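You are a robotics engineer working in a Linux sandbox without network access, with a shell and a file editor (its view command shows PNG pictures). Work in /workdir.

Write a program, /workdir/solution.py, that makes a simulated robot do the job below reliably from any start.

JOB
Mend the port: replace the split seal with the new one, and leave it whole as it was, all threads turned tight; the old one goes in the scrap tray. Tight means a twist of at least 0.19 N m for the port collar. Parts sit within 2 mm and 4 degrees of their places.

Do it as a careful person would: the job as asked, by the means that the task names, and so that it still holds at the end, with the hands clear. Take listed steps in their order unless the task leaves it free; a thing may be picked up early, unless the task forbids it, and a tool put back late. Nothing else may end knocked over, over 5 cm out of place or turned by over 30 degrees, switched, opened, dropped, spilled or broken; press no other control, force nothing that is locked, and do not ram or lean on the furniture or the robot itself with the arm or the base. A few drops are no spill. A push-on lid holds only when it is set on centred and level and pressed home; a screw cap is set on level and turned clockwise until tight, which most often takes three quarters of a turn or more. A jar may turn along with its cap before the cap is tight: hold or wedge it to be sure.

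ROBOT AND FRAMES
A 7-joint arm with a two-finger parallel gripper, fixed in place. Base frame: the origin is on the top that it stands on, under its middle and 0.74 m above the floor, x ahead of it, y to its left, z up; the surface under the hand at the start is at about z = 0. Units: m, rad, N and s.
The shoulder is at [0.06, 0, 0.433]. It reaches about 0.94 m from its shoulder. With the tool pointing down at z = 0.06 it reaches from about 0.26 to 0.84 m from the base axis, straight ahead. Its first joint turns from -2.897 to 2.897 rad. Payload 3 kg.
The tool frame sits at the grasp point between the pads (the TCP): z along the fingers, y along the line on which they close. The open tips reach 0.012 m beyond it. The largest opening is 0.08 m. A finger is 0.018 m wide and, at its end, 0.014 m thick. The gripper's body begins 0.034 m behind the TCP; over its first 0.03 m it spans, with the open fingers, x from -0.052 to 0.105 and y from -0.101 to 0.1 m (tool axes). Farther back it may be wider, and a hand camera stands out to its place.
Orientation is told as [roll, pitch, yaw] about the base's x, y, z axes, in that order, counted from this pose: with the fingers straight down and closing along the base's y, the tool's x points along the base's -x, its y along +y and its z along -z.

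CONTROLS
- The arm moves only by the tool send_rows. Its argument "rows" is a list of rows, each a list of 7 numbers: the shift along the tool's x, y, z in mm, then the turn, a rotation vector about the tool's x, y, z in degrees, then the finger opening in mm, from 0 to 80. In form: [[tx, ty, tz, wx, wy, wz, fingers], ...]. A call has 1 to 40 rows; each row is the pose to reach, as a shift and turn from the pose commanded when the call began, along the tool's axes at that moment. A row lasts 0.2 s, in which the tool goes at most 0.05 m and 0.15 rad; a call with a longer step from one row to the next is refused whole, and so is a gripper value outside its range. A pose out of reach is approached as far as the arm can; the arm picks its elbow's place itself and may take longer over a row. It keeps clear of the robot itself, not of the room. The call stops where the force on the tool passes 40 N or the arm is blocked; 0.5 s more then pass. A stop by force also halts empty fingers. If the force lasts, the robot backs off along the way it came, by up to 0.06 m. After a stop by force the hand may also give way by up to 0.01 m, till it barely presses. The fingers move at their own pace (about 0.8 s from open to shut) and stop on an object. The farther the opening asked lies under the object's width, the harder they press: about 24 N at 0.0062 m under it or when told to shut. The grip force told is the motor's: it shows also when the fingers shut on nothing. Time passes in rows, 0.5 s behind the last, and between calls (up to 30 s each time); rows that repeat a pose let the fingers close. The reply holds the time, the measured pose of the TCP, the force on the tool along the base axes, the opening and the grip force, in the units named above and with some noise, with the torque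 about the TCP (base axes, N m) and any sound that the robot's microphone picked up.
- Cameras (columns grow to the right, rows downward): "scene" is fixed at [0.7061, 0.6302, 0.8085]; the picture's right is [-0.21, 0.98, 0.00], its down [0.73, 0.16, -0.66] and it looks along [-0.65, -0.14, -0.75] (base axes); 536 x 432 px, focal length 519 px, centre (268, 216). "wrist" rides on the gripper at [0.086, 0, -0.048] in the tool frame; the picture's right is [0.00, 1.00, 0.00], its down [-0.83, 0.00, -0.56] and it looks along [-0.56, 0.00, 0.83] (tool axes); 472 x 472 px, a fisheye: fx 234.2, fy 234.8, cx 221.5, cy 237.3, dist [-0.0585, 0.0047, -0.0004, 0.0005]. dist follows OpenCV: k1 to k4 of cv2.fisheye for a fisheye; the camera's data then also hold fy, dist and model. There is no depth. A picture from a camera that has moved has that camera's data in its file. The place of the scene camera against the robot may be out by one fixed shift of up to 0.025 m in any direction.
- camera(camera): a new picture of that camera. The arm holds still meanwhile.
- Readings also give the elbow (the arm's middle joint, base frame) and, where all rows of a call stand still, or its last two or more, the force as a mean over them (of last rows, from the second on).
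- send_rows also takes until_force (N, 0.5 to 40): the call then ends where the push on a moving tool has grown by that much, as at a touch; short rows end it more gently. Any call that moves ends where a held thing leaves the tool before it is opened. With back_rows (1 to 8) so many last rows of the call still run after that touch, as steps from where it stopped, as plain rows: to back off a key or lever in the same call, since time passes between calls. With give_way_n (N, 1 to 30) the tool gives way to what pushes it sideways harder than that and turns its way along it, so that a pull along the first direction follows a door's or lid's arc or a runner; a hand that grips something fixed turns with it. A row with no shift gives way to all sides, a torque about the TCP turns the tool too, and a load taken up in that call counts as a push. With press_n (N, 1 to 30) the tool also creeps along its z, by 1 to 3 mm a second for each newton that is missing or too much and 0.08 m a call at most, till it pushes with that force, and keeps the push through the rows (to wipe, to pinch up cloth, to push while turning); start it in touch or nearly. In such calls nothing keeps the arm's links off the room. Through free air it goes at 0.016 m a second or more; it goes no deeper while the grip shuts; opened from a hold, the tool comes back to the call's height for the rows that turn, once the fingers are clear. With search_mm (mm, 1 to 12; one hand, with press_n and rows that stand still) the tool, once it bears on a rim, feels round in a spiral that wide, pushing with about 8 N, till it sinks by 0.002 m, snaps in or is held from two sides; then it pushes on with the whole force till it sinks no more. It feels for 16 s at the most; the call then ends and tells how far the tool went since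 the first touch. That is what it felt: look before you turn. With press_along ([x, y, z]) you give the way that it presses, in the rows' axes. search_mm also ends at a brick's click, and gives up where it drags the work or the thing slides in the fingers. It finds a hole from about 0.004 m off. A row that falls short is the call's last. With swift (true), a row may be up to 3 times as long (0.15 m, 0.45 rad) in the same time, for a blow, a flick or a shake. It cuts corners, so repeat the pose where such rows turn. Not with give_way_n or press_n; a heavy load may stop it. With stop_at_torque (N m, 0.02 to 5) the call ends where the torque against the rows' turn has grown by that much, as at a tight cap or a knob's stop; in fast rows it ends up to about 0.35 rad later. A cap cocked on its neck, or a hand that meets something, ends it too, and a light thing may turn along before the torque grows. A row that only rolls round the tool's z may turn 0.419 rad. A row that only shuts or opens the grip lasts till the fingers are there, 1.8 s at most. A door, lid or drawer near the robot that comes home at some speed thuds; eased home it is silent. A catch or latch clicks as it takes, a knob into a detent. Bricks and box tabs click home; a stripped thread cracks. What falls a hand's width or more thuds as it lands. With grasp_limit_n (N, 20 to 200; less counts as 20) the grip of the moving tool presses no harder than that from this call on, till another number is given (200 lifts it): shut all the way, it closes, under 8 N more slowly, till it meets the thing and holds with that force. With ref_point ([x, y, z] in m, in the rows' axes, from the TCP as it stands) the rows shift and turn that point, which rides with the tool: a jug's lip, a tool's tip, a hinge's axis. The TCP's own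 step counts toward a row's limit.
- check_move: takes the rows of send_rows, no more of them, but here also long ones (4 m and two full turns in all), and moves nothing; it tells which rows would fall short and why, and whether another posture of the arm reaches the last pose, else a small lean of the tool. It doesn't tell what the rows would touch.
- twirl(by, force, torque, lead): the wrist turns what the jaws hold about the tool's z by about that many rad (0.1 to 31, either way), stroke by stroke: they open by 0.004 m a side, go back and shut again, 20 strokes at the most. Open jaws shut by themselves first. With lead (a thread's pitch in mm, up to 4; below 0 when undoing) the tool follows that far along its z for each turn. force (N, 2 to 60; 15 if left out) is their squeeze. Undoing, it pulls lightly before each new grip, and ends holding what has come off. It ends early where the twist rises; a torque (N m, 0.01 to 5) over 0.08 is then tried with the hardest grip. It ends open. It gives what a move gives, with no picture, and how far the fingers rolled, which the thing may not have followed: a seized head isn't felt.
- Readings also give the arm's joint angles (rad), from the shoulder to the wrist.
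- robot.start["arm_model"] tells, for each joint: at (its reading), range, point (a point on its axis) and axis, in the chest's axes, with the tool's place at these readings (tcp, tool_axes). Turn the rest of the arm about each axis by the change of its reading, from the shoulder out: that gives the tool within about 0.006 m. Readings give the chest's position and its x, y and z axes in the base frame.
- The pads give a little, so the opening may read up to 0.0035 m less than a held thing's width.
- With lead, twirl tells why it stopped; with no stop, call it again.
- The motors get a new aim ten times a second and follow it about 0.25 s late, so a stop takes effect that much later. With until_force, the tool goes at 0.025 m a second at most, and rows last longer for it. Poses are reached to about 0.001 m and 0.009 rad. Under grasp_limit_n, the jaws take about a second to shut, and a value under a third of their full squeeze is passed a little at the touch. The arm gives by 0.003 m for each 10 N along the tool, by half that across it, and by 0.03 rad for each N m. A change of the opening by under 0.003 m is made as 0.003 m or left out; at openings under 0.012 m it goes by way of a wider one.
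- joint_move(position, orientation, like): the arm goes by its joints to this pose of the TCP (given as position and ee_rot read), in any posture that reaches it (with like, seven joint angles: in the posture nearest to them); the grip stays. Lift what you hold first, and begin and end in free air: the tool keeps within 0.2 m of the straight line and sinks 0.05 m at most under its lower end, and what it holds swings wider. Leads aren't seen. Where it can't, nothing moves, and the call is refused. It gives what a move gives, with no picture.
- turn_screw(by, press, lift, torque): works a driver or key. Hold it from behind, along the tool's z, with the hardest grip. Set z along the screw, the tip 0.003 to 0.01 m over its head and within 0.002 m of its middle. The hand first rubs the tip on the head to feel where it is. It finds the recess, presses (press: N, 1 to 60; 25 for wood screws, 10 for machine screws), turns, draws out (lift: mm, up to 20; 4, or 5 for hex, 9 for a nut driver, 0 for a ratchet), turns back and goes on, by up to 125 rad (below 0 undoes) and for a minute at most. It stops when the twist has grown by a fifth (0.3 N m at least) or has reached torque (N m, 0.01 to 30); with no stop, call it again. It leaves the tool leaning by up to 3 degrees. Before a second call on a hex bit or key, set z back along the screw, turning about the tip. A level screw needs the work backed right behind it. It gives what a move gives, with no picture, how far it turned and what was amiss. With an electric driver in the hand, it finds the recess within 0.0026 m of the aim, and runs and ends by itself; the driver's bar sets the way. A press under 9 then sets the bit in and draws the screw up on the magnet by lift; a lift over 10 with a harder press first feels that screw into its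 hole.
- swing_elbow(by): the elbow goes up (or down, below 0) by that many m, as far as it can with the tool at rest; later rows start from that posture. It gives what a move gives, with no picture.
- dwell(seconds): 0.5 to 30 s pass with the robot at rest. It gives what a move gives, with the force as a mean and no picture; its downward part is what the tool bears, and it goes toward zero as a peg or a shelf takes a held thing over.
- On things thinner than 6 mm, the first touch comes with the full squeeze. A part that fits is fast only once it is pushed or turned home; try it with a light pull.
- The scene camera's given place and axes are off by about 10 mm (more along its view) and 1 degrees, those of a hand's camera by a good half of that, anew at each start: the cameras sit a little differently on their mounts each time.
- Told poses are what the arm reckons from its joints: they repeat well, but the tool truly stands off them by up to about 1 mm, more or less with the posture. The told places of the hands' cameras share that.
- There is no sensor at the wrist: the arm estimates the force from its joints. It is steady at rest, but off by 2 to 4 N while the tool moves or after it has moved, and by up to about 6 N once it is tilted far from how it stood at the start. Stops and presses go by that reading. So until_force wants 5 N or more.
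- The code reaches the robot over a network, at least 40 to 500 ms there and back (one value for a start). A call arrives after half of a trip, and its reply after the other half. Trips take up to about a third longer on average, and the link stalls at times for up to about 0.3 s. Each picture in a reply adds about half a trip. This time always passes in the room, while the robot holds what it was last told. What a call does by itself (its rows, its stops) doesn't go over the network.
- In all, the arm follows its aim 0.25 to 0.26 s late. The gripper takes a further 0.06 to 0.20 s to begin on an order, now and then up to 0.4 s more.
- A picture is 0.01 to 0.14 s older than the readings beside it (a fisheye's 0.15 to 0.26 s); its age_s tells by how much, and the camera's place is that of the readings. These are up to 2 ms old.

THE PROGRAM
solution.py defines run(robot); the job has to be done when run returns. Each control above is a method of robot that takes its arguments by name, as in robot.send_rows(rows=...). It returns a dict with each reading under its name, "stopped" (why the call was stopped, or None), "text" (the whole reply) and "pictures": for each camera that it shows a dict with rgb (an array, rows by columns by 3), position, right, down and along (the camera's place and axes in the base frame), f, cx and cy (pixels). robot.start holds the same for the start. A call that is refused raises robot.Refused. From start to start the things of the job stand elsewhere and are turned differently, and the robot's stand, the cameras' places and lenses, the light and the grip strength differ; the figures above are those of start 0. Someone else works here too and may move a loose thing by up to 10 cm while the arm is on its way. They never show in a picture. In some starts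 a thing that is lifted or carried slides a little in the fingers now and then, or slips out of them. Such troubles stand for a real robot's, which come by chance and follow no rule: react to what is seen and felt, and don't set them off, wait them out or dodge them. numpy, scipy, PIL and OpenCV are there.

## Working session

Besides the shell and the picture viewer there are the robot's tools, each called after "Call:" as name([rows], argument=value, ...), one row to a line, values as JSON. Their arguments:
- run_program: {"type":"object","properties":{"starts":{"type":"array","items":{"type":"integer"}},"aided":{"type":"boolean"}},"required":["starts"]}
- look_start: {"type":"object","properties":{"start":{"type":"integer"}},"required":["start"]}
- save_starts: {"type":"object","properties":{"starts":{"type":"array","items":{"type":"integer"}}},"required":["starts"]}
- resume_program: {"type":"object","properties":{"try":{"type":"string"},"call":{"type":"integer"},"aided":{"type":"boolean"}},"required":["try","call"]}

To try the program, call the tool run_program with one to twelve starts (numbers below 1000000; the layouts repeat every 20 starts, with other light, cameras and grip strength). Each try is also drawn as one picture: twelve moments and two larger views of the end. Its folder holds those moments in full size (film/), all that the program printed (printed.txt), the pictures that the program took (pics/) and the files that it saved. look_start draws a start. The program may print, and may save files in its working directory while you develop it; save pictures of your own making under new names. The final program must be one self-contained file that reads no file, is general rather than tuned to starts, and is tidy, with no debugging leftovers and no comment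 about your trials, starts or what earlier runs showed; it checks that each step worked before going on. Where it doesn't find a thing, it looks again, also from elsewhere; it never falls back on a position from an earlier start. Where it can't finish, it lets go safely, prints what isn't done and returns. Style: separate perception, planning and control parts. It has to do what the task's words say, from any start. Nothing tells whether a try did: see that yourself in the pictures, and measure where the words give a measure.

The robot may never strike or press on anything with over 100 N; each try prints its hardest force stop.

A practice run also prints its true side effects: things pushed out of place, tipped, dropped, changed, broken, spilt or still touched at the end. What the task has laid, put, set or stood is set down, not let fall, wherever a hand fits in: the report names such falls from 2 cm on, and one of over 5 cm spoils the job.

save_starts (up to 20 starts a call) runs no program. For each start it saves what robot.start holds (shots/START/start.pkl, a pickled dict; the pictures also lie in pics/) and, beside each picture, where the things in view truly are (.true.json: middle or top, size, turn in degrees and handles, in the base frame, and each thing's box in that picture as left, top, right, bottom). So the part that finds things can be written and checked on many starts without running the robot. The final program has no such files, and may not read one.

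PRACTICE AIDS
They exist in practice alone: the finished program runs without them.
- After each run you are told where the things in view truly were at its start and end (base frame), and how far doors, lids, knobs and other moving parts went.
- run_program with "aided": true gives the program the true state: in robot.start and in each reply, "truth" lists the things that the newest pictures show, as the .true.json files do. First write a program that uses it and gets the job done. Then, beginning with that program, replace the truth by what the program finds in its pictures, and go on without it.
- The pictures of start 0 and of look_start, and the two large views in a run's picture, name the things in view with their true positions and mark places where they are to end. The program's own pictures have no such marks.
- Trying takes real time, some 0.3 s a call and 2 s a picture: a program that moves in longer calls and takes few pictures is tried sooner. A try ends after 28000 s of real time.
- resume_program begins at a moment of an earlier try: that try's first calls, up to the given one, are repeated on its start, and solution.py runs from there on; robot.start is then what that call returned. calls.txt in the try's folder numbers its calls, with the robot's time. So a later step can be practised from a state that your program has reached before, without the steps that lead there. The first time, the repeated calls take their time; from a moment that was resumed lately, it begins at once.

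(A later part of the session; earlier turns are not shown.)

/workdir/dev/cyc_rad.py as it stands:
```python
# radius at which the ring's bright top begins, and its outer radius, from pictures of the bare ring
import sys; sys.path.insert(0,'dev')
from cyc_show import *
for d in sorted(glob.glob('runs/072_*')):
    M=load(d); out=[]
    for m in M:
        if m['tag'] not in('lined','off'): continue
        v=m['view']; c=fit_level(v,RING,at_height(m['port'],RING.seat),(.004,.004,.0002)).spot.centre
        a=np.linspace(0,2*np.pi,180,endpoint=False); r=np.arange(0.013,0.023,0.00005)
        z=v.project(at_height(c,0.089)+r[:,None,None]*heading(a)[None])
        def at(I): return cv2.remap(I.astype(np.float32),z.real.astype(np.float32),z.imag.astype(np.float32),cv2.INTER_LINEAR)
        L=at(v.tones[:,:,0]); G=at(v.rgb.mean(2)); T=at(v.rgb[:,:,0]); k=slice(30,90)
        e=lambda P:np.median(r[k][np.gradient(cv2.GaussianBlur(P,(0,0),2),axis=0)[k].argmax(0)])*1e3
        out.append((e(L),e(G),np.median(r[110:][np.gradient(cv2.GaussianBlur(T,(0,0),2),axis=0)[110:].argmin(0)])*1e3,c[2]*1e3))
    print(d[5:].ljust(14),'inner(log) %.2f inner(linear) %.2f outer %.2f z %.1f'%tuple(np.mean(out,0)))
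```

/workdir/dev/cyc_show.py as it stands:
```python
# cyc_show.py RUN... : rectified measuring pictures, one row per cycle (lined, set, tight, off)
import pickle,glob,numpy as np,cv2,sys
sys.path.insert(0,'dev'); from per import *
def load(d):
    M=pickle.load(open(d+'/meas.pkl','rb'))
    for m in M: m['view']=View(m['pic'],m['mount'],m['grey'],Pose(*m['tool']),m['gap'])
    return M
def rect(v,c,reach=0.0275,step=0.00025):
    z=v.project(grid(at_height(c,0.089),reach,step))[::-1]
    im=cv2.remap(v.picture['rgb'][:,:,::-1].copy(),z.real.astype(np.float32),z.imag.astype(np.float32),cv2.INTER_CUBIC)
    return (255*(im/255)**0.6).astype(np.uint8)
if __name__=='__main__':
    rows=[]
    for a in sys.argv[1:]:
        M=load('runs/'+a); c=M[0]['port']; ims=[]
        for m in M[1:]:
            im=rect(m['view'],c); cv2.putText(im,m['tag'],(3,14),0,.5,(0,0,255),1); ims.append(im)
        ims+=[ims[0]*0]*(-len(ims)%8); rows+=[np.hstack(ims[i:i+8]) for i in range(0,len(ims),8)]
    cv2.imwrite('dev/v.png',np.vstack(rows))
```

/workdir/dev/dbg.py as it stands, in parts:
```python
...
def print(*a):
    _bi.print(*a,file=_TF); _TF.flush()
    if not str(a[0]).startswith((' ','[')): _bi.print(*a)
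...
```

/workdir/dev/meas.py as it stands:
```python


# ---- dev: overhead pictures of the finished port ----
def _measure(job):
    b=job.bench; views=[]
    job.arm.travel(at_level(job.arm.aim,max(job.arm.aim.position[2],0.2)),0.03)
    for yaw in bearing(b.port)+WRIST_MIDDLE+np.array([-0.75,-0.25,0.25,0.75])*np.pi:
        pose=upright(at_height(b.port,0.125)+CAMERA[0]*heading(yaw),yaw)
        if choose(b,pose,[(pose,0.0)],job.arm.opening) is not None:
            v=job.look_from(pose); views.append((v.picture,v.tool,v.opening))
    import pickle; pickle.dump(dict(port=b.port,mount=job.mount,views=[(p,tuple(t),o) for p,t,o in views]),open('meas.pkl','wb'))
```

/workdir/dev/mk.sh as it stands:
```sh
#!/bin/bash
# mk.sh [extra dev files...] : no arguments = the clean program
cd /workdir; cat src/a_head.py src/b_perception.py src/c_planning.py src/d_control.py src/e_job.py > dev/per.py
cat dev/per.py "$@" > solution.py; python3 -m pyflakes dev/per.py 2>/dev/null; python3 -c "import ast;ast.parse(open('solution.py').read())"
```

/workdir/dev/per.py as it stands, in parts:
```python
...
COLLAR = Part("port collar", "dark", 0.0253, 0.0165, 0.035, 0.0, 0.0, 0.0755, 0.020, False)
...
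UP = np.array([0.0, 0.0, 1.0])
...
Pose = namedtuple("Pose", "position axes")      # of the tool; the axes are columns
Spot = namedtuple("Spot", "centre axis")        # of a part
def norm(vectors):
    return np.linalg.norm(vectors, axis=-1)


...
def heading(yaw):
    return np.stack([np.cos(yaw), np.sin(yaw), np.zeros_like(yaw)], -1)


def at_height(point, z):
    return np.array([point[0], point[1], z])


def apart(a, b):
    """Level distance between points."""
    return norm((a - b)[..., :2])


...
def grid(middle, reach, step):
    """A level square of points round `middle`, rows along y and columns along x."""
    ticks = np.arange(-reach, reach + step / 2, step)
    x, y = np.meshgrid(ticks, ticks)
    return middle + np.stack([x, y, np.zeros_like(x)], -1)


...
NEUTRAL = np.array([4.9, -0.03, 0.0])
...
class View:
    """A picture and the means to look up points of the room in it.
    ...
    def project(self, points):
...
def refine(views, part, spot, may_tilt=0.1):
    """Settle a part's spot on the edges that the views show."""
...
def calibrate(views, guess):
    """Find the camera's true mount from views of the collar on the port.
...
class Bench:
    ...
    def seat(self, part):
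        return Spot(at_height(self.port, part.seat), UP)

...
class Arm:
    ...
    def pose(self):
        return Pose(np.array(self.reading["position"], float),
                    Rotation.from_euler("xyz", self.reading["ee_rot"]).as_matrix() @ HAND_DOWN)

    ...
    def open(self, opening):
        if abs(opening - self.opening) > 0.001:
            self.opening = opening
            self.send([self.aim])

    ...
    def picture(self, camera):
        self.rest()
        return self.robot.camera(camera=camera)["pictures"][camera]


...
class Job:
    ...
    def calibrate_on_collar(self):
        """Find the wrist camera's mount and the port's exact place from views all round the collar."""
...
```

View /workdir/dev/v.png

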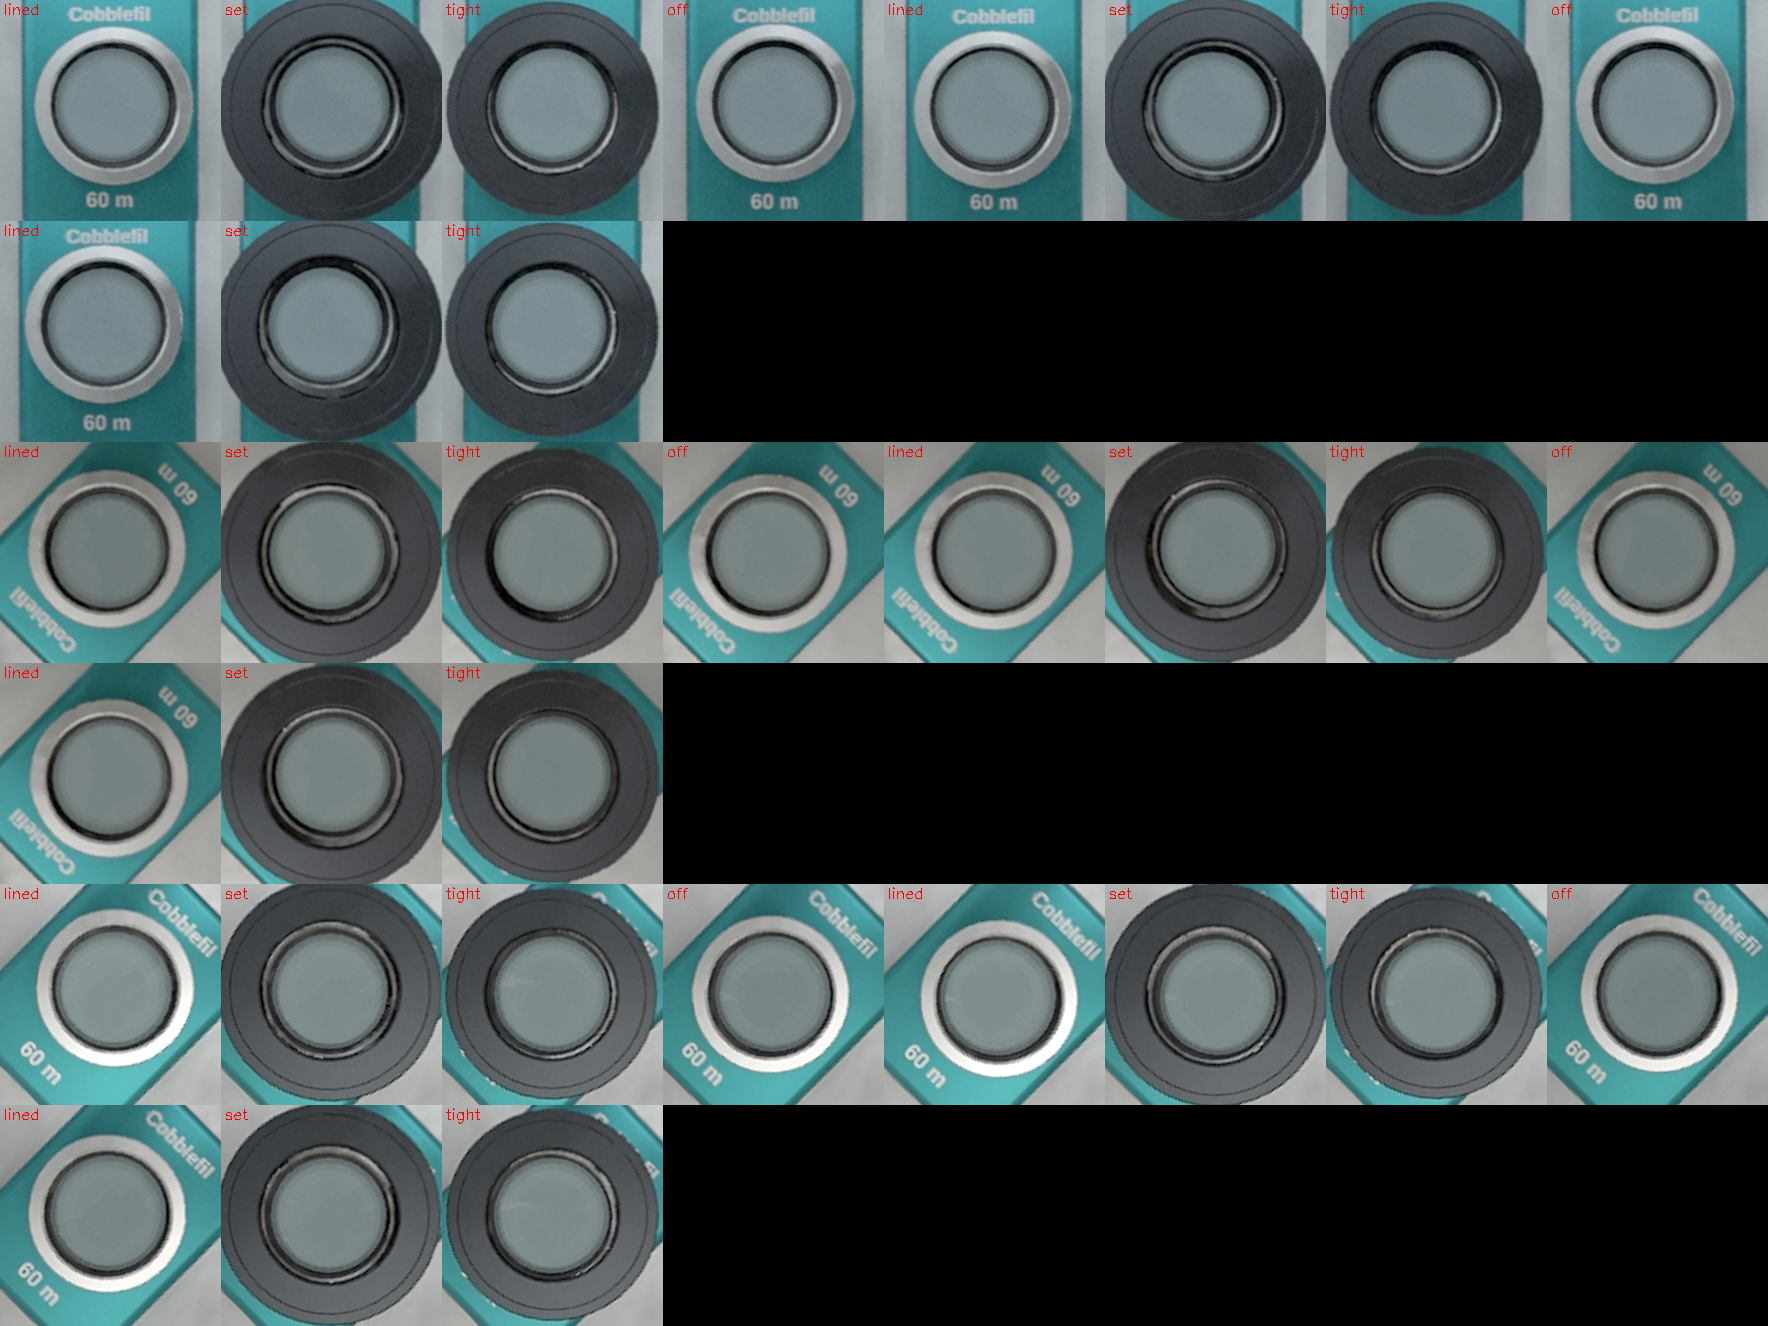

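```bash
cd /workdir; cmp solution.py runs/070_start224/solution.py && echo "same as run 070"; grep -nEi 'truth|pickle|open\(["'"'"']|trial|debug|todo\b|earlier|start [0-9]|run [0-9]|imwrite|np\.save' solution.py; grep -n 'print(' solution.py; awk 'length>120' solution.py | wc -l; grep -n '^import\|^from' solution.py
```

```text
same as run 070
796:    folded arm, a sideways lean and earlier snags count against it.
1240:        print(f"Trying again: {setback}.")
1317:            print(f"The hand could not withdraw: {reason}.")
1741:        print(f"Giving up: {reason}.")
1744:    print("Not done: " + "; ".join(job.to_do) + "." if job.to_do else "The port is mended.")
0
13:from collections import namedtuple
14:from contextlib import contextmanager
15:from copy import copy
16:from functools import cached_property
18:import cv2
19:import numpy as np
20:from scipy.optimize import least_squares
21:from scipy.spatial.transform import Rotation
```

Call:
run_program(starts=[255,256,257,258,259,260,261,262,263,264,265,266])

```text
start 255: the program ran to its end; ended at 797 s after 544 calls; force stops 0; side effects: none; picture: runs/074_start255/film.png
truly, at the start (base frame, m): new seal middle [0.283, 0.154, 0.012], turned 156.0 degrees; port window middle [0.52, 0.19, 0.076], turned 0.0 degrees; silver pressure ring middle [0.52, 0.19, 0.085], turned 0.0 degrees; port collar middle [0.52, 0.19, 0.076], turned 0.0 degrees; scrap tray top [0.72, 0.165, 0.012], turned 0.0 degrees; teal dive housing middle [0.52, 0.19, 0.039], turned 0.0 degrees; housing repair board middle [0.52, 0.195, 0.008], turned 0.0 degrees; scrap tray middle [0.72, 0.165, 0.019], turned 0.0 degrees
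truly, at the end (base frame, m): port window middle [0.52, 0.189, 0.076], turned 30.0 degrees; silver pressure ring middle [0.52, 0.189, 0.085], turned -151.0 degrees; port collar middle [0.52, 0.19, 0.076], turned -85.0 degrees; split seal middle [0.72, 0.164, 0.016], turned -139.0 degrees; scrap tray top [0.72, 0.165, 0.012], turned 0.0 degrees; scrap tray middle [0.72, 0.165, 0.019], turned 0.0 degrees; teal dive housing middle [0.52, 0.19, 0.039], turned -1.0 degrees; housing repair board middle [0.52, 0.195, 0.008], turned 0.0 degrees; housing port leaflet middle [0.502, 0.456, 0.133], turned 4.0 degrees
Trying again: the part slipped out of the fingers.
The port is mended.

start 256: the program ran to its end; ended at 993 s after 653 calls; force stops 0; side effects: none; picture: runs/074_start256/film.png
truly, at the start (base frame, m): new seal middle [0.295, -0.361, 0.012], turned -108.0 degrees; port window middle [0.29, -0.52, 0.076], turned -90.0 degrees; silver pressure ring middle [0.29, -0.52, 0.085], turned -90.0 degrees; port collar middle [0.29, -0.52, 0.076], turned -90.0 degrees; scrap tray top [0.265, -0.72, 0.012], turned -90.0 degrees; teal dive housing middle [0.29, -0.52, 0.039], turned -90.0 degrees; housing repair board middle [0.295, -0.52, 0.008], turned -90.0 degrees
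truly, at the end (base frame, m): port window middle [0.291, -0.52, 0.076], turned -119.0 degrees; silver pressure ring middle [0.291, -0.52, 0.085], turned 83.0 degrees; port collar middle [0.29, -0.52, 0.076], turned -168.0 degrees; split seal middle [0.266, -0.719, 0.016], turned 48.0 degrees; scrap tray top [0.265, -0.72, 0.012], turned -90.0 degrees; scrap tray middle [0.265, -0.72, 0.019], turned -90.0 degrees; teal dive housing middle [0.29, -0.52, 0.039], turned -91.0 degrees; housing repair board middle [0.295, -0.52, 0.008], turned -90.0 degrees; housing port leaflet middle [0.574, -0.553, 0.133], turned -90.0 degrees
Trying again: the fingers met something on their way to the port window.
Trying again: the fingers met something on their way to the port window.
Trying again: the part slipped out of the fingers.
The port is mended.

start 257: the program ran to its end; ended at 853 s after 568 calls; force stops 0; side effects: none; picture: runs/074_start257/film.png
truly, at the start (base frame, m): new seal middle [0.083, 0.39, 0.012], turned 71.0 degrees; port window middle [0.163, 0.573, 0.076], turned 45.0 degrees; silver pressure ring middle [0.163, 0.573, 0.085], turned 45.0 degrees; port collar middle [0.163, 0.573, 0.076], turned 45.0 degrees; scrap tray top [0.322, 0.697, 0.012], turned 45.0 degrees
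truly, at the end (base frame, m): port window middle [0.162, 0.573, 0.076], turned -120.0 degrees; silver pressure ring middle [0.162, 0.573, 0.085], turned -105.0 degrees; port collar middle [0.162, 0.573, 0.076], turned -59.0 degrees; split seal middle [0.322, 0.696, 0.016], turned 164.0 degrees; scrap tray top [0.322, 0.697, 0.012], turned 45.0 degrees; scrap tray middle [0.322, 0.697, 0.019], turned 45.0 degrees; teal dive housing middle [0.162, 0.573, 0.039], turned 44.0 degrees; housing repair board middle [0.159, 0.576, 0.008], turned 45.0 degrees; housing port leaflet middle [0.001, 0.785, 0.133], turned 47.0 degrees
The port is mended.

start 258: the program ran to its end; ended at 719 s after 521 calls; force stops 1, the hardest at 40 N; side effects: none; picture: runs/074_start258/film.png
truly, at the start (base frame, m): new seal middle [0.058, 0.349, 0.012], turned -165.0 degrees; port window middle [0.127, 0.467, 0.076], turned 45.0 degrees; silver pressure ring middle [0.127, 0.467, 0.085], turned 45.0 degrees; port collar middle [0.127, 0.467, 0.076], turned 45.0 degrees; split seal middle [0.127, 0.467, 0.068], turned 45.0 degrees; scrap tray top [0.286, 0.59, 0.012], turned 45.0 degrees; teal dive housing middle [0.127, 0.467, 0.039], turned 45.0 degrees; housing repair board middle [0.124, 0.47, 0.008], turned 45.0 degrees; scrap tray middle [0.286, 0.59, 0.019], turned 45.0 degrees
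truly, at the end (base frame, m): port window middle [0.128, 0.466, 0.076], turned -101.0 degrees; silver pressure ring middle [0.128, 0.466, 0.085], turned -31.0 degrees; port collar middle [0.127, 0.467, 0.076], turned 26.0 degrees; split seal middle [0.287, 0.591, 0.016], turned 47.0 degrees; scrap tray top [0.286, 0.591, 0.012], turned 45.0 degrees; scrap tray middle [0.286, 0.591, 0.019], turned 45.0 degrees; teal dive housing middle [0.127, 0.467, 0.039], turned 44.0 degrees; housing repair board middle [0.124, 0.47, 0.008], turned 45.0 degrees; housing port leaflet middle [-0.03, 0.676, 0.133], turned 48.0 degrees
The port is mended.

start 259: the program ran to its end; ended at 772 s after 573 calls; force stops 0; side effects: none; picture: runs/074_start259/film.png
truly, at the start (base frame, m): new seal middle [0.28, 0.229, 0.012], turned -4.0 degrees; port window middle [0.42, 0.24, 0.076], turned 0.0 degrees; silver pressure ring middle [0.42, 0.24, 0.085], turned 0.0 degrees; port collar middle [0.42, 0.24, 0.076], turned 0.0 degrees; split seal middle [0.42, 0.24, 0.068], turned 0.0 degrees; scrap tray top [0.375, 0.132, 0.012], turned -178.0 degrees; scrap tray middle [0.375, 0.132, 0.019], turned -178.0 degrees; teal dive housing middle [0.42, 0.24, 0.039], turned 0.0 degrees; housing repair board middle [0.42, 0.245, 0.008], turned 0.0 degrees
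truly, at the end (base frame, m): new seal middle [0.421, 0.24, 0.068], turned -4.0 degrees; port window middle [0.421, 0.24, 0.076], turned 165.0 degrees; silver pressure ring middle [0.422, 0.24, 0.085], turned -61.0 degrees; port collar middle [0.42, 0.24, 0.076], turned -28.0 degrees; split seal middle [0.376, 0.132, 0.016], turned -11.0 degrees; scrap tray top [0.375, 0.132, 0.012], turned -178.0 degrees; teal dive housing middle [0.42, 0.24, 0.039], turned -1.0 degrees; scrap tray middle [0.375, 0.132, 0.019], turned -178.0 degrees; housing repair board middle [0.42, 0.245, 0.008], turned 0.0 degrees; housing port leaflet middle [0.398, 0.511, 0.133], turned -4.0 degrees
The port is mended.

start 260: the program ran to its end; ended at 828 s after 617 calls; force stops 0; side effects: none; picture: runs/074_start260/film.png
truly, at the start (base frame, m): new seal middle [0.069, 0.367, 0.012], turned -167.0 degrees; port window middle [0.163, 0.573, 0.076], turned 45.0 degrees; port collar middle [0.163, 0.573, 0.076], turned 45.0 degrees; scrap tray top [0.214, 0.469, 0.012], turned 157.0 degrees; scrap tray middle [0.214, 0.469, 0.019], turned 157.0 degrees
truly, at the end (base frame, m): new seal middle [0.163, 0.573, 0.068], turned -21.0 degrees; port window middle [0.163, 0.573, 0.077], turned -164.0 degrees; silver pressure ring middle [0.164, 0.573, 0.085], turned -150.0 degrees; port collar middle [0.163, 0.573, 0.076], turned 15.0 degrees; split seal middle [0.215, 0.469, 0.016], turned 60.0 degrees; scrap tray top [0.214, 0.469, 0.012], turned 157.0 degrees; teal dive housing middle [0.163, 0.573, 0.039], turned 44.0 degrees; scrap tray middle [0.214, 0.469, 0.019], turned 157.0 degrees; housing repair board middle [0.159, 0.576, 0.008], turned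 45.0 degrees; housing port leaflet middle [0.002, 0.816, 0.133], turned 46.0 degrees
The port is mended.

start 261: the program ran to its end; ended at 801 s after 519 calls; force stops 0; side effects: none; picture: runs/074_start261/film.png
truly, at the start (base frame, m): new seal middle [0.365, 0.251, 0.012], turned -165.0 degrees; port window middle [0.52, 0.19, 0.076], turned 0.0 degrees; silver pressure ring middle [0.52, 0.19, 0.085], turned 0.0 degrees; port collar middle [0.52, 0.19, 0.076], turned 0.0 degrees; scrap tray top [0.72, 0.165, 0.012], turned 0.0 degrees; teal dive housing middle [0.52, 0.19, 0.039], turned 0.0 degrees; housing repair board middle [0.52, 0.195, 0.008], turned 0.0 degrees
truly, at the end (base frame, m): port window middle [0.519, 0.189, 0.077], turned -174.0 degrees; silver pressure ring middle [0.52, 0.189, 0.085], turned -165.0 degrees; port collar middle [0.52, 0.19, 0.076], turned -90.0 degrees; split seal middle [0.722, 0.164, 0.016], turned 128.0 degrees; scrap tray top [0.721, 0.165, 0.012], turned 0.0 degrees; scrap tray middle [0.721, 0.165, 0.019], turned 0.0 degrees; teal dive housing middle [0.52, 0.19, 0.039], turned -1.0 degrees; housing repair board middle [0.52, 0.195, 0.008], turned 0.0 degrees; housing port leaflet middle [0.605, 0.473, 0.133], turned 2.0 degrees
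The port is mended.

start 262: the program ran to its end; ended at 743 s after 545 calls; force stops 0; side effects: none; picture: runs/074_start262/film.png
truly, at the start (base frame, m): new seal middle [0.377, 0.199, 0.004], turned 25.0 degrees; port window middle [0.403, -0.007, 0.076], turned -135.0 degrees; silver pressure ring middle [0.403, -0.007, 0.085], turned -135.0 degrees; port collar middle [0.403, -0.007, 0.076], turned -135.0 degrees; scrap tray top [0.244, -0.131, 0.012], turned -135.0 degrees; teal dive housing middle [0.403, -0.007, 0.039], turned -135.0 degrees; housing repair board middle [0.407, -0.011, 0.008], turned -135.0 degrees
truly, at the end (base frame, m): new seal middle [0.404, -0.008, 0.068], turned 160.0 degrees; port window middle [0.403, -0.008, 0.076], turned 27.0 degrees; silver pressure ring middle [0.403, -0.008, 0.085], turned 75.0 degrees; port collar middle [0.403, -0.007, 0.076], turned 172.0 degrees; split seal middle [0.256, -0.131, 0.016], turned -64.0 degrees; scrap tray top [0.244, -0.131, 0.012], turned -135.0 degrees; scrap tray middle [0.244, -0.131, 0.019], turned -135.0 degrees; teal dive housing middle [0.403, -0.007, 0.039], turned -136.0 degrees; housing repair board middle [0.407, -0.011, 0.008], turned -135.0 degrees; housing port leaflet middle [0.591, -0.195, 0.133], turned -133.0 degrees
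The port is mended.

start 263: the program ran to its end; ended at 846 s after 654 calls; force stops 0; side effects: none; picture: runs/074_start263/film.png
truly, at the start (base frame, m): new seal middle [0.291, 0.237, 0.012], turned 168.0 degrees; port window middle [0.52, 0.19, 0.076], turned 0.0 degrees; silver pressure ring middle [0.52, 0.19, 0.085], turned 0.0 degrees; port collar middle [0.52, 0.19, 0.076], turned 0.0 degrees; scrap tray top [0.72, 0.165, 0.012], turned 0.0 degrees; teal dive housing middle [0.52, 0.19, 0.039], turned 0.0 degrees
truly, at the end (base frame, m): port window middle [0.52, 0.19, 0.076], turned -179.0 degrees; silver pressure ring middle [0.521, 0.189, 0.085], turned 14.0 degrees; port collar middle [0.52, 0.19, 0.076], turned -90.0 degrees; split seal middle [0.721, 0.164, 0.016], turned 140.0 degrees; scrap tray top [0.72, 0.165, 0.012], turned 0.0 degrees; scrap tray middle [0.72, 0.165, 0.019], turned 0.0 degrees; teal dive housing middle [0.52, 0.19, 0.039], turned -1.0 degrees; housing repair board middle [0.52, 0.195, 0.008], turned 0.0 degrees; housing port leaflet middle [0.458, 0.461, 0.133], turned -2.0 degrees
The port is mended.

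start 264: the program ran to its end; ended at 918 s after 600 calls; force stops 0; side effects: none; picture: runs/074_start264/film.png
truly, at the start (base frame, m): new seal middle [0.397, 0.166, 0.012], turned 123.0 degrees; port window middle [0.52, 0.19, 0.076], turned 0.0 degrees; port collar middle [0.52, 0.19, 0.076], turned 0.0 degrees; scrap tray top [0.72, 0.165, 0.012], turned 0.0 degrees; housing port leaflet middle [0.523, 0.451, 0.133], turned -1.0 degrees; teal dive housing middle [0.52, 0.19, 0.039], turned 0.0 degrees
truly, at the end (base frame, m): port window middle [0.521, 0.189, 0.076], turned -12.0 degrees; silver pressure ring middle [0.521, 0.189, 0.085], turned 158.0 degrees; port collar middle [0.52, 0.19, 0.076], turned -46.0 degrees; split seal middle [0.72, 0.164, 0.016], turned 30.0 degrees; scrap tray top [0.72, 0.165, 0.012], turned 0.0 degrees; scrap tray middle [0.72, 0.165, 0.019], turned 0.0 degrees; teal dive housing middle [0.52, 0.19, 0.039], turned -1.0 degrees; housing repair board middle [0.52, 0.195, 0.008], turned 0.0 degrees; housing port leaflet middle [0.523, 0.451, 0.133], turned -1.0 degrees
Trying again: the part slipped out of the fingers.
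The port is mended.

start 265: the program ran to its end; ended at 998 s after 609 calls; force stops 1, the hardest at 40 N; side effects: none; picture: runs/074_start265/film.png
truly, at the start (base frame, m): new seal middle [0.432, 0.191, 0.012], turned -47.0 degrees; port window middle [0.47, 0.29, 0.076], turned 0.0 degrees; silver pressure ring middle [0.47, 0.29, 0.085], turned 0.0 degrees; port collar middle [0.47, 0.29, 0.076], turned 0.0 degrees; scrap tray top [0.67, 0.265, 0.012], turned 0.0 degrees; teal dive housing middle [0.47, 0.29, 0.039], turned 0.0 degrees; housing port leaflet middle [0.391, 0.553, 0.133], turned 0.0 degrees; housing repair board middle [0.47, 0.295, 0.008], turned 0.0 degrees
truly, at the end (base frame, m): port window middle [0.47, 0.29, 0.076], turned 180.0 degrees; silver pressure ring middle [0.47, 0.29, 0.085], turned -151.0 degrees; port collar middle [0.47, 0.29, 0.076], turned -106.0 degrees; split seal middle [0.67, 0.266, 0.016], turned 135.0 degrees; scrap tray top [0.67, 0.265, 0.012], turned 0.0 degrees; teal dive housing middle [0.47, 0.29, 0.039], turned -1.0 degrees; scrap tray middle [0.67, 0.265, 0.019], turned 0.0 degrees; housing repair board middle [0.47, 0.295, 0.008], turned 0.0 degrees; housing port leaflet middle [0.391, 0.553, 0.133], turned 0.0 degrees
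The port is mended.

start 266: the program ran to its end; ended at 884 s after 601 calls; force stops 0; side effects: none; picture: runs/074_start266/film.png
truly, at the start (base frame, m): new seal middle [0.321, 0.263, 0.012], turned -12.0 degrees; port window middle [0.52, 0.24, 0.076], turned 0.0 degrees; silver pressure ring middle [0.52, 0.24, 0.085], turned 0.0 degrees; port collar middle [0.52, 0.24, 0.076], turned 0.0 degrees; scrap tray top [0.72, 0.215, 0.012], turned 0.0 degrees; housing port leaflet middle [0.5, 0.517, 0.133], turned -4.0 degrees; teal dive housing middle [0.52, 0.24, 0.039], turned 0.0 degrees; housing repair board middle [0.52, 0.245, 0.008], turned 0.0 degrees
truly, at the end (base frame, m): port window middle [0.52, 0.24, 0.076], turned -166.0 degrees; silver pressure ring middle [0.52, 0.241, 0.085], turned -161.0 degrees; port collar middle [0.52, 0.24, 0.076], turned -97.0 degrees; split seal middle [0.72, 0.215, 0.016], turned 119.0 degrees; scrap tray top [0.72, 0.215, 0.012], turned 0.0 degrees; teal dive housing middle [0.52, 0.24, 0.039], turned -1.0 degrees; scrap tray middle [0.72, 0.215, 0.019], turned 0.0 degrees; housing repair board middle [0.52, 0.245, 0.008], turned 0.0 degrees; housing port leaflet middle [0.5, 0.517, 0.133], turned -4.0 degrees
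Trying again: the part slipped out of the fingers.
The port is mended.
```

```bash
cd /workdir
cat > dev/meas_run2.py <<'E'


def run(robot):
    job=Job(robot); b=job.bench; here=job.arm.pose.position
    tray,port,yaw=min([((0.375,0.132),(0.42,0.24),0.0),((0.286,0.59),(0.127,0.467),np.pi/4),((0.72,0.165),(0.52,0.19),0.0)],key=lambda c:norm(here[:2]-c[0]))
    b.port=np.array([*port,0.0]); b.yaw=yaw; b.spots={COLLAR:b.seat(COLLAR)}; b.leaflet=0.15*heading(np.array(yaw+np.pi/2))
    job.arm.open(0.06)
    job.calibrate_on_collar()
    _measure(job)
E
dev/mk.sh dev/meas.py dev/meas_run2.py; for s in 259 258 263 264; do tail -1 runs/074_start$s/calls.txt; done
```

```text
573 771.7 s send_rows
521 718.8 s send_rows
654 845.8 s send_rows
600 918.1 s send_rows
```

View /workdir/runs/074_start259/film.png

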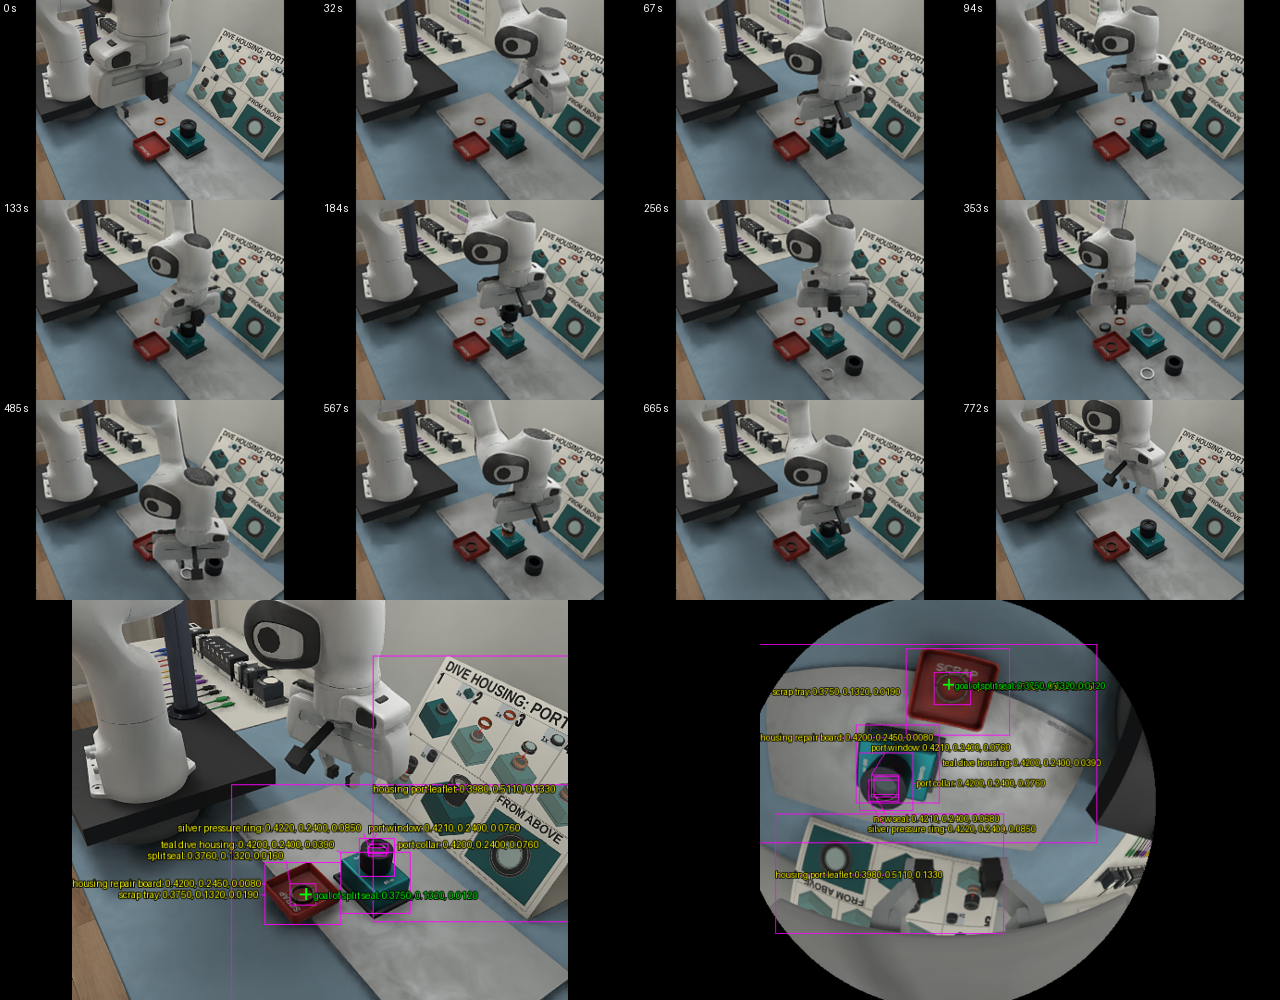

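Call:
resume_program(try="074_start259", call=573)

```text
start 259: the program ran to its end; ended at 846 s after 62 calls; force stops 0; side effects: none; picture: runs/075_start259/film.png
truly, at the start (base frame, m): new seal middle [0.28, 0.229, 0.012], turned -4.0 degrees; port window middle [0.42, 0.24, 0.076], turned 0.0 degrees; silver pressure ring middle [0.42, 0.24, 0.085], turned 0.0 degrees; port collar middle [0.42, 0.24, 0.076], turned 0.0 degrees; split seal middle [0.42, 0.24, 0.068], turned 0.0 degrees; scrap tray top [0.375, 0.132, 0.012], turned -178.0 degrees; scrap tray middle [0.375, 0.132, 0.019], turned -178.0 degrees; teal dive housing middle [0.42, 0.24, 0.039], turned 0.0 degrees; housing repair board middle [0.42, 0.245, 0.008], turned 0.0 degrees
truly, at the end (base frame, m): new seal middle [0.421, 0.24, 0.068], turned -4.0 degrees; port window middle [0.421, 0.24, 0.076], turned 165.0 degrees; silver pressure ring middle [0.422, 0.24, 0.085], turned -61.0 degrees; port collar middle [0.42, 0.24, 0.076], turned -28.0 degrees; split seal middle [0.376, 0.132, 0.016], turned -11.0 degrees; scrap tray top [0.375, 0.132, 0.012], turned -178.0 degrees; teal dive housing middle [0.42, 0.24, 0.039], turned -1.0 degrees; scrap tray middle [0.375, 0.132, 0.019], turned -178.0 degrees; housing repair board middle [0.42, 0.245, 0.008], turned 0.0 degrees; housing port leaflet middle [0.398, 0.511, 0.133], turned -4.0 degrees
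```

Call:
resume_program(try="074_start258", call=521)

```text
start 258: the program ran to its end; ended at 796 s after 64 calls; force stops 1, the hardest at 40 N; side effects: none; picture: runs/076_start258/film.png
truly, at the start (base frame, m): new seal middle [0.058, 0.349, 0.012], turned -165.0 degrees; port window middle [0.127, 0.467, 0.076], turned 45.0 degrees; silver pressure ring middle [0.127, 0.467, 0.085], turned 45.0 degrees; port collar middle [0.127, 0.467, 0.076], turned 45.0 degrees; split seal middle [0.127, 0.467, 0.068], turned 45.0 degrees; scrap tray top [0.286, 0.59, 0.012], turned 45.0 degrees; teal dive housing middle [0.127, 0.467, 0.039], turned 45.0 degrees; housing repair board middle [0.124, 0.47, 0.008], turned 45.0 degrees; scrap tray middle [0.286, 0.59, 0.019], turned 45.0 degrees
truly, at the end (base frame, m): new seal middle [0.127, 0.467, 0.068], turned -167.0 degrees; port window middle [0.128, 0.466, 0.076], turned -101.0 degrees; silver pressure ring middle [0.128, 0.466, 0.085], turned -31.0 degrees; port collar middle [0.127, 0.467, 0.076], turned 26.0 degrees; split seal middle [0.287, 0.591, 0.016], turned 47.0 degrees; scrap tray top [0.286, 0.591, 0.012], turned 45.0 degrees; teal dive housing middle [0.127, 0.467, 0.039], turned 44.0 degrees; housing repair board middle [0.124, 0.47, 0.008], turned 45.0 degrees; scrap tray middle [0.286, 0.591, 0.019], turned 45.0 degrees; housing port leaflet middle [-0.03, 0.676, 0.133], turned 48.0 degrees
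```

Call:
resume_program(try="074_start263", call=654)

```text
start 263: the program ran to its end; ended at 925 s after 64 calls; force stops 0; side effects: none; picture: runs/077_start263/film.png
truly, at the start (base frame, m): new seal middle [0.291, 0.237, 0.012], turned 168.0 degrees; port window middle [0.52, 0.19, 0.076], turned 0.0 degrees; silver pressure ring middle [0.52, 0.19, 0.085], turned 0.0 degrees; port collar middle [0.52, 0.19, 0.076], turned 0.0 degrees; scrap tray top [0.72, 0.165, 0.012], turned 0.0 degrees; teal dive housing middle [0.52, 0.19, 0.039], turned 0.0 degrees
truly, at the end (base frame, m): new seal middle [0.52, 0.19, 0.068], turned -89.0 degrees; port window middle [0.52, 0.19, 0.076], turned -179.0 degrees; silver pressure ring middle [0.521, 0.189, 0.085], turned 14.0 degrees; port collar middle [0.52, 0.19, 0.076], turned -90.0 degrees; split seal middle [0.721, 0.164, 0.016], turned 140.0 degrees; scrap tray top [0.72, 0.165, 0.012], turned 0.0 degrees; teal dive housing middle [0.52, 0.19, 0.039], turned -1.0 degrees; housing repair board middle [0.52, 0.195, 0.008], turned 0.0 degrees; housing port leaflet middle [0.458, 0.461, 0.133], turned -2.0 degrees; scrap tray middle [0.72, 0.165, 0.019], turned 0.0 degrees
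```

Call:
resume_program(try="074_start264", call=600)

```text
start 264: the program ran to its end; ended at 1009 s after 68 calls; force stops 0; side effects: none; picture: runs/078_start264/film.png
truly, at the start (base frame, m): new seal middle [0.397, 0.166, 0.012], turned 123.0 degrees; port window middle [0.52, 0.19, 0.076], turned 0.0 degrees; port collar middle [0.52, 0.19, 0.076], turned 0.0 degrees; scrap tray top [0.72, 0.165, 0.012], turned 0.0 degrees; housing port leaflet middle [0.523, 0.451, 0.133], turned -1.0 degrees; teal dive housing middle [0.52, 0.19, 0.039], turned 0.0 degrees
truly, at the end (base frame, m): new seal middle [0.521, 0.19, 0.068], turned 123.0 degrees; port window middle [0.521, 0.189, 0.076], turned -12.0 degrees; silver pressure ring middle [0.521, 0.189, 0.085], turned 158.0 degrees; port collar middle [0.52, 0.19, 0.076], turned -46.0 degrees; split seal middle [0.72, 0.164, 0.016], turned 30.0 degrees; scrap tray top [0.72, 0.165, 0.012], turned 0.0 degrees; teal dive housing middle [0.52, 0.19, 0.039], turned -1.0 degrees; housing repair board middle [0.52, 0.195, 0.008], turned 0.0 degrees; housing port leaflet middle [0.523, 0.451, 0.133], turned -1.0 degrees; scrap tray middle [0.72, 0.165, 0.019], turned 0.0 degrees
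```

```bash
cd /workdir && dev/mk.sh && cmp solution.py dev/final_v6.py && echo clean && cat > dev/endring.py <<'E'
# endring.py RUN... : the ring's offset from the collar's axis in the end pictures (meas.pkl)
import sys,pickle; sys.path.insert(0,'dev')
from per import *
EDGE=0.01577   # where the bright top begins on the bare ring (dev/cyc_rad.py)
rows=[]
for a in sys.argv[1:]:
    M=pickle.load(open('runs/'+a+'/meas.pkl','rb')); views=[View(p,M['mount'],NEUTRAL,Pose(*t),o) for p,t,o in M['views']]
    mount,c,miss=calibrate(views,at_height(M['port'],COLLAR.seat)); out=[]; ims=[]
    ang=np.linspace(0,2*np.pi,180,endpoint=False); offs=grid(np.zeros(3),0.003,0.0001).reshape(-1,3)
    for v in views:
        c1=refine([v],COLLAR,Spot(c,UP),0.0).spot.centre; G=v.rgb.mean(2)
        def at(p):
            z=v.project(p); return cv2.remap(G,z.real.astype(np.float32),z.imag.astype(np.float32),cv2.INTER_LINEAR)
        o=at_height(c1,0.089)+offs[:,None]
        s=np.maximum(at(o+(EDGE+.0004)*heading(ang))-at(o+(EDGE-.0004)*heading(ang)),0)*(apart(o+EDGE*heading(ang),c1)<0.016)
        b=offs[s.sum(1).argmax()]; out.append(b[:2]*1e3)
        z=v.project(grid(at_height(c1,0.089),0.021,0.0002))[::-1]
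        im=cv2.remap(v.picture['rgb'][:,:,::-1].copy(),z.real.astype(np.float32),z.imag.astype(np.float32),cv2.INTER_CUBIC); ims.append((255*(im/255)**0.6).astype(np.uint8))
    out=np.array(out); print(a,'mean',out.mean(0).round(2),'|%.2f|'%norm(out.mean(0)),'per view',norm(out).round(1))
    cv2.putText(ims[0],a[-3:],(3,14),0,.5,(0,0,255),1); rows.append(np.vstack((ims*2)[:4]))
cv2.imwrite('dev/v.png',np.hstack(rows))
E
python3 dev/endring.py 071_start233 075_start259 076_start258 077_start263 078_start264
```

```text
clean
071_start233 mean [-0.33  1.57] |1.61| per view [1.4 1.8 1.7 1.5]
075_start259 mean [ 1.02 -0.1 ] |1.03| per view [0.9 1.  1.1 1.1]
076_start258 mean [ 0.95 -0.48] |1.06| per view [1.  1.1 1.1 1. ]
077_start263 mean [ 0.25 -0.55] |0.60| per view [0.7 0.7 0.5 0.7]
078_start264 mean [-0.8 -0.6] |1.00| per view [0.2 0.2 4.2 0.2]
```

View /workdir/dev/v.png

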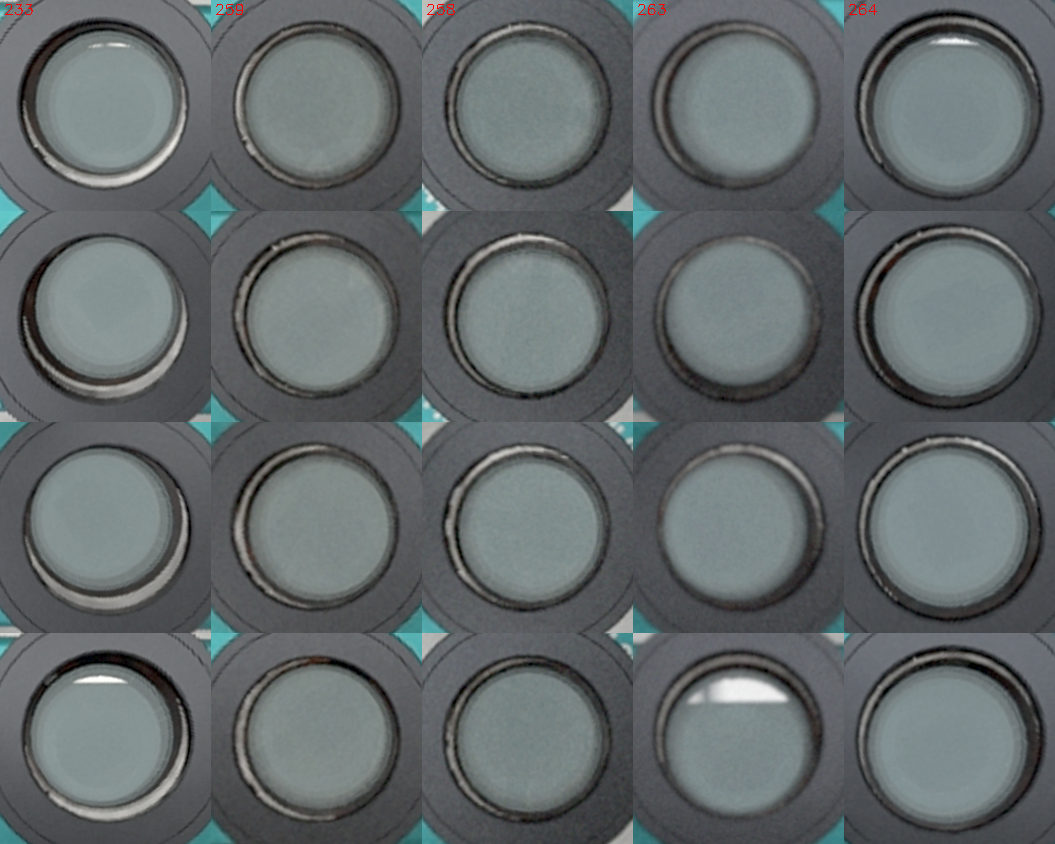

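```bash
cd /workdir; python3 - <<'E'
import cv2,numpy as np
ims=[]
for s in range(255,267):
    f=cv2.imread(f'runs/074_start{s}/film.png'); im=cv2.resize(f[400:600,996:1244],None,fx=1.6,fy=1.6,interpolation=cv2.INTER_CUBIC)
    cv2.putText(im,str(s),(4,20),0,.7,(0,0,255),2); ims.append(im)
cv2.imwrite('dev/v.png',np.vstack([np.hstack(ims[i:i+4]) for i in (0,4,8)]))
E
cmp solution.py runs/074_start255/solution.py && echo "solution.py is the program of the last tries"; cat runs/074_start*/printed.txt | sort | uniq -c; cat runs/070_start*/printed.txt | sort | uniq -c
```

```text
solution.py is the program of the last tries
     12 The port is mended.
      2 Trying again: the fingers met something on their way to the port window.
      4 Trying again: the part slipped out of the fingers.
     12 The port is mended.
      4 Trying again: the part slipped out of the fingers.
      1 Trying again: the port collar has slid in the fingers.
      1 Trying again: the pressure ring has slid in the fingers.
```

View /workdir/dev/v.png

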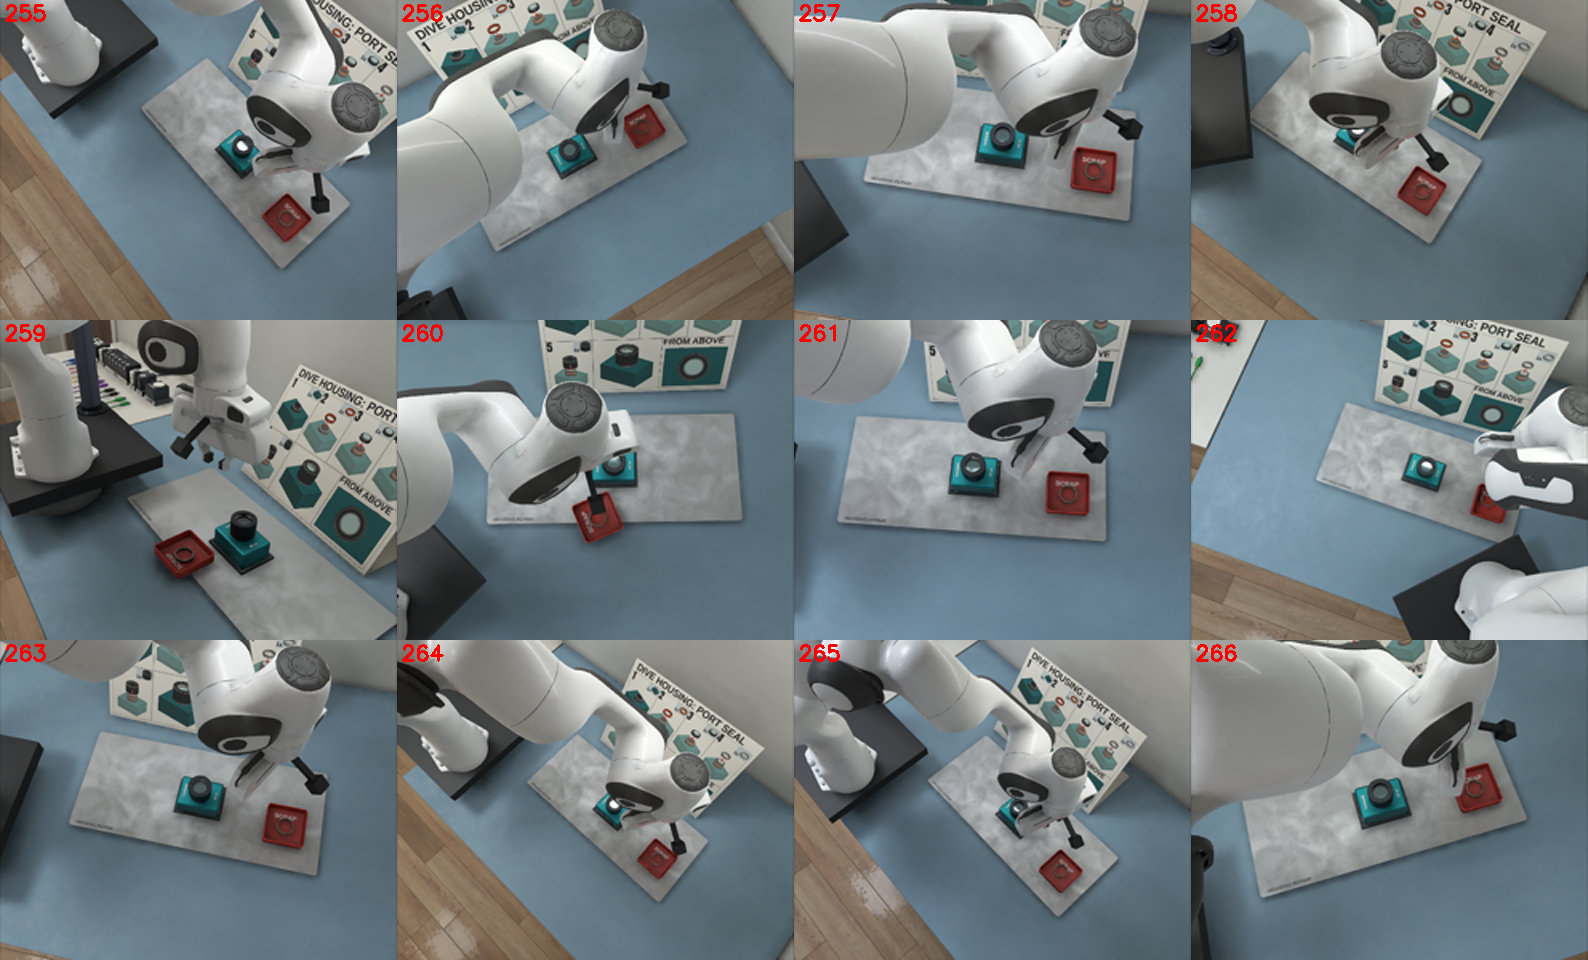

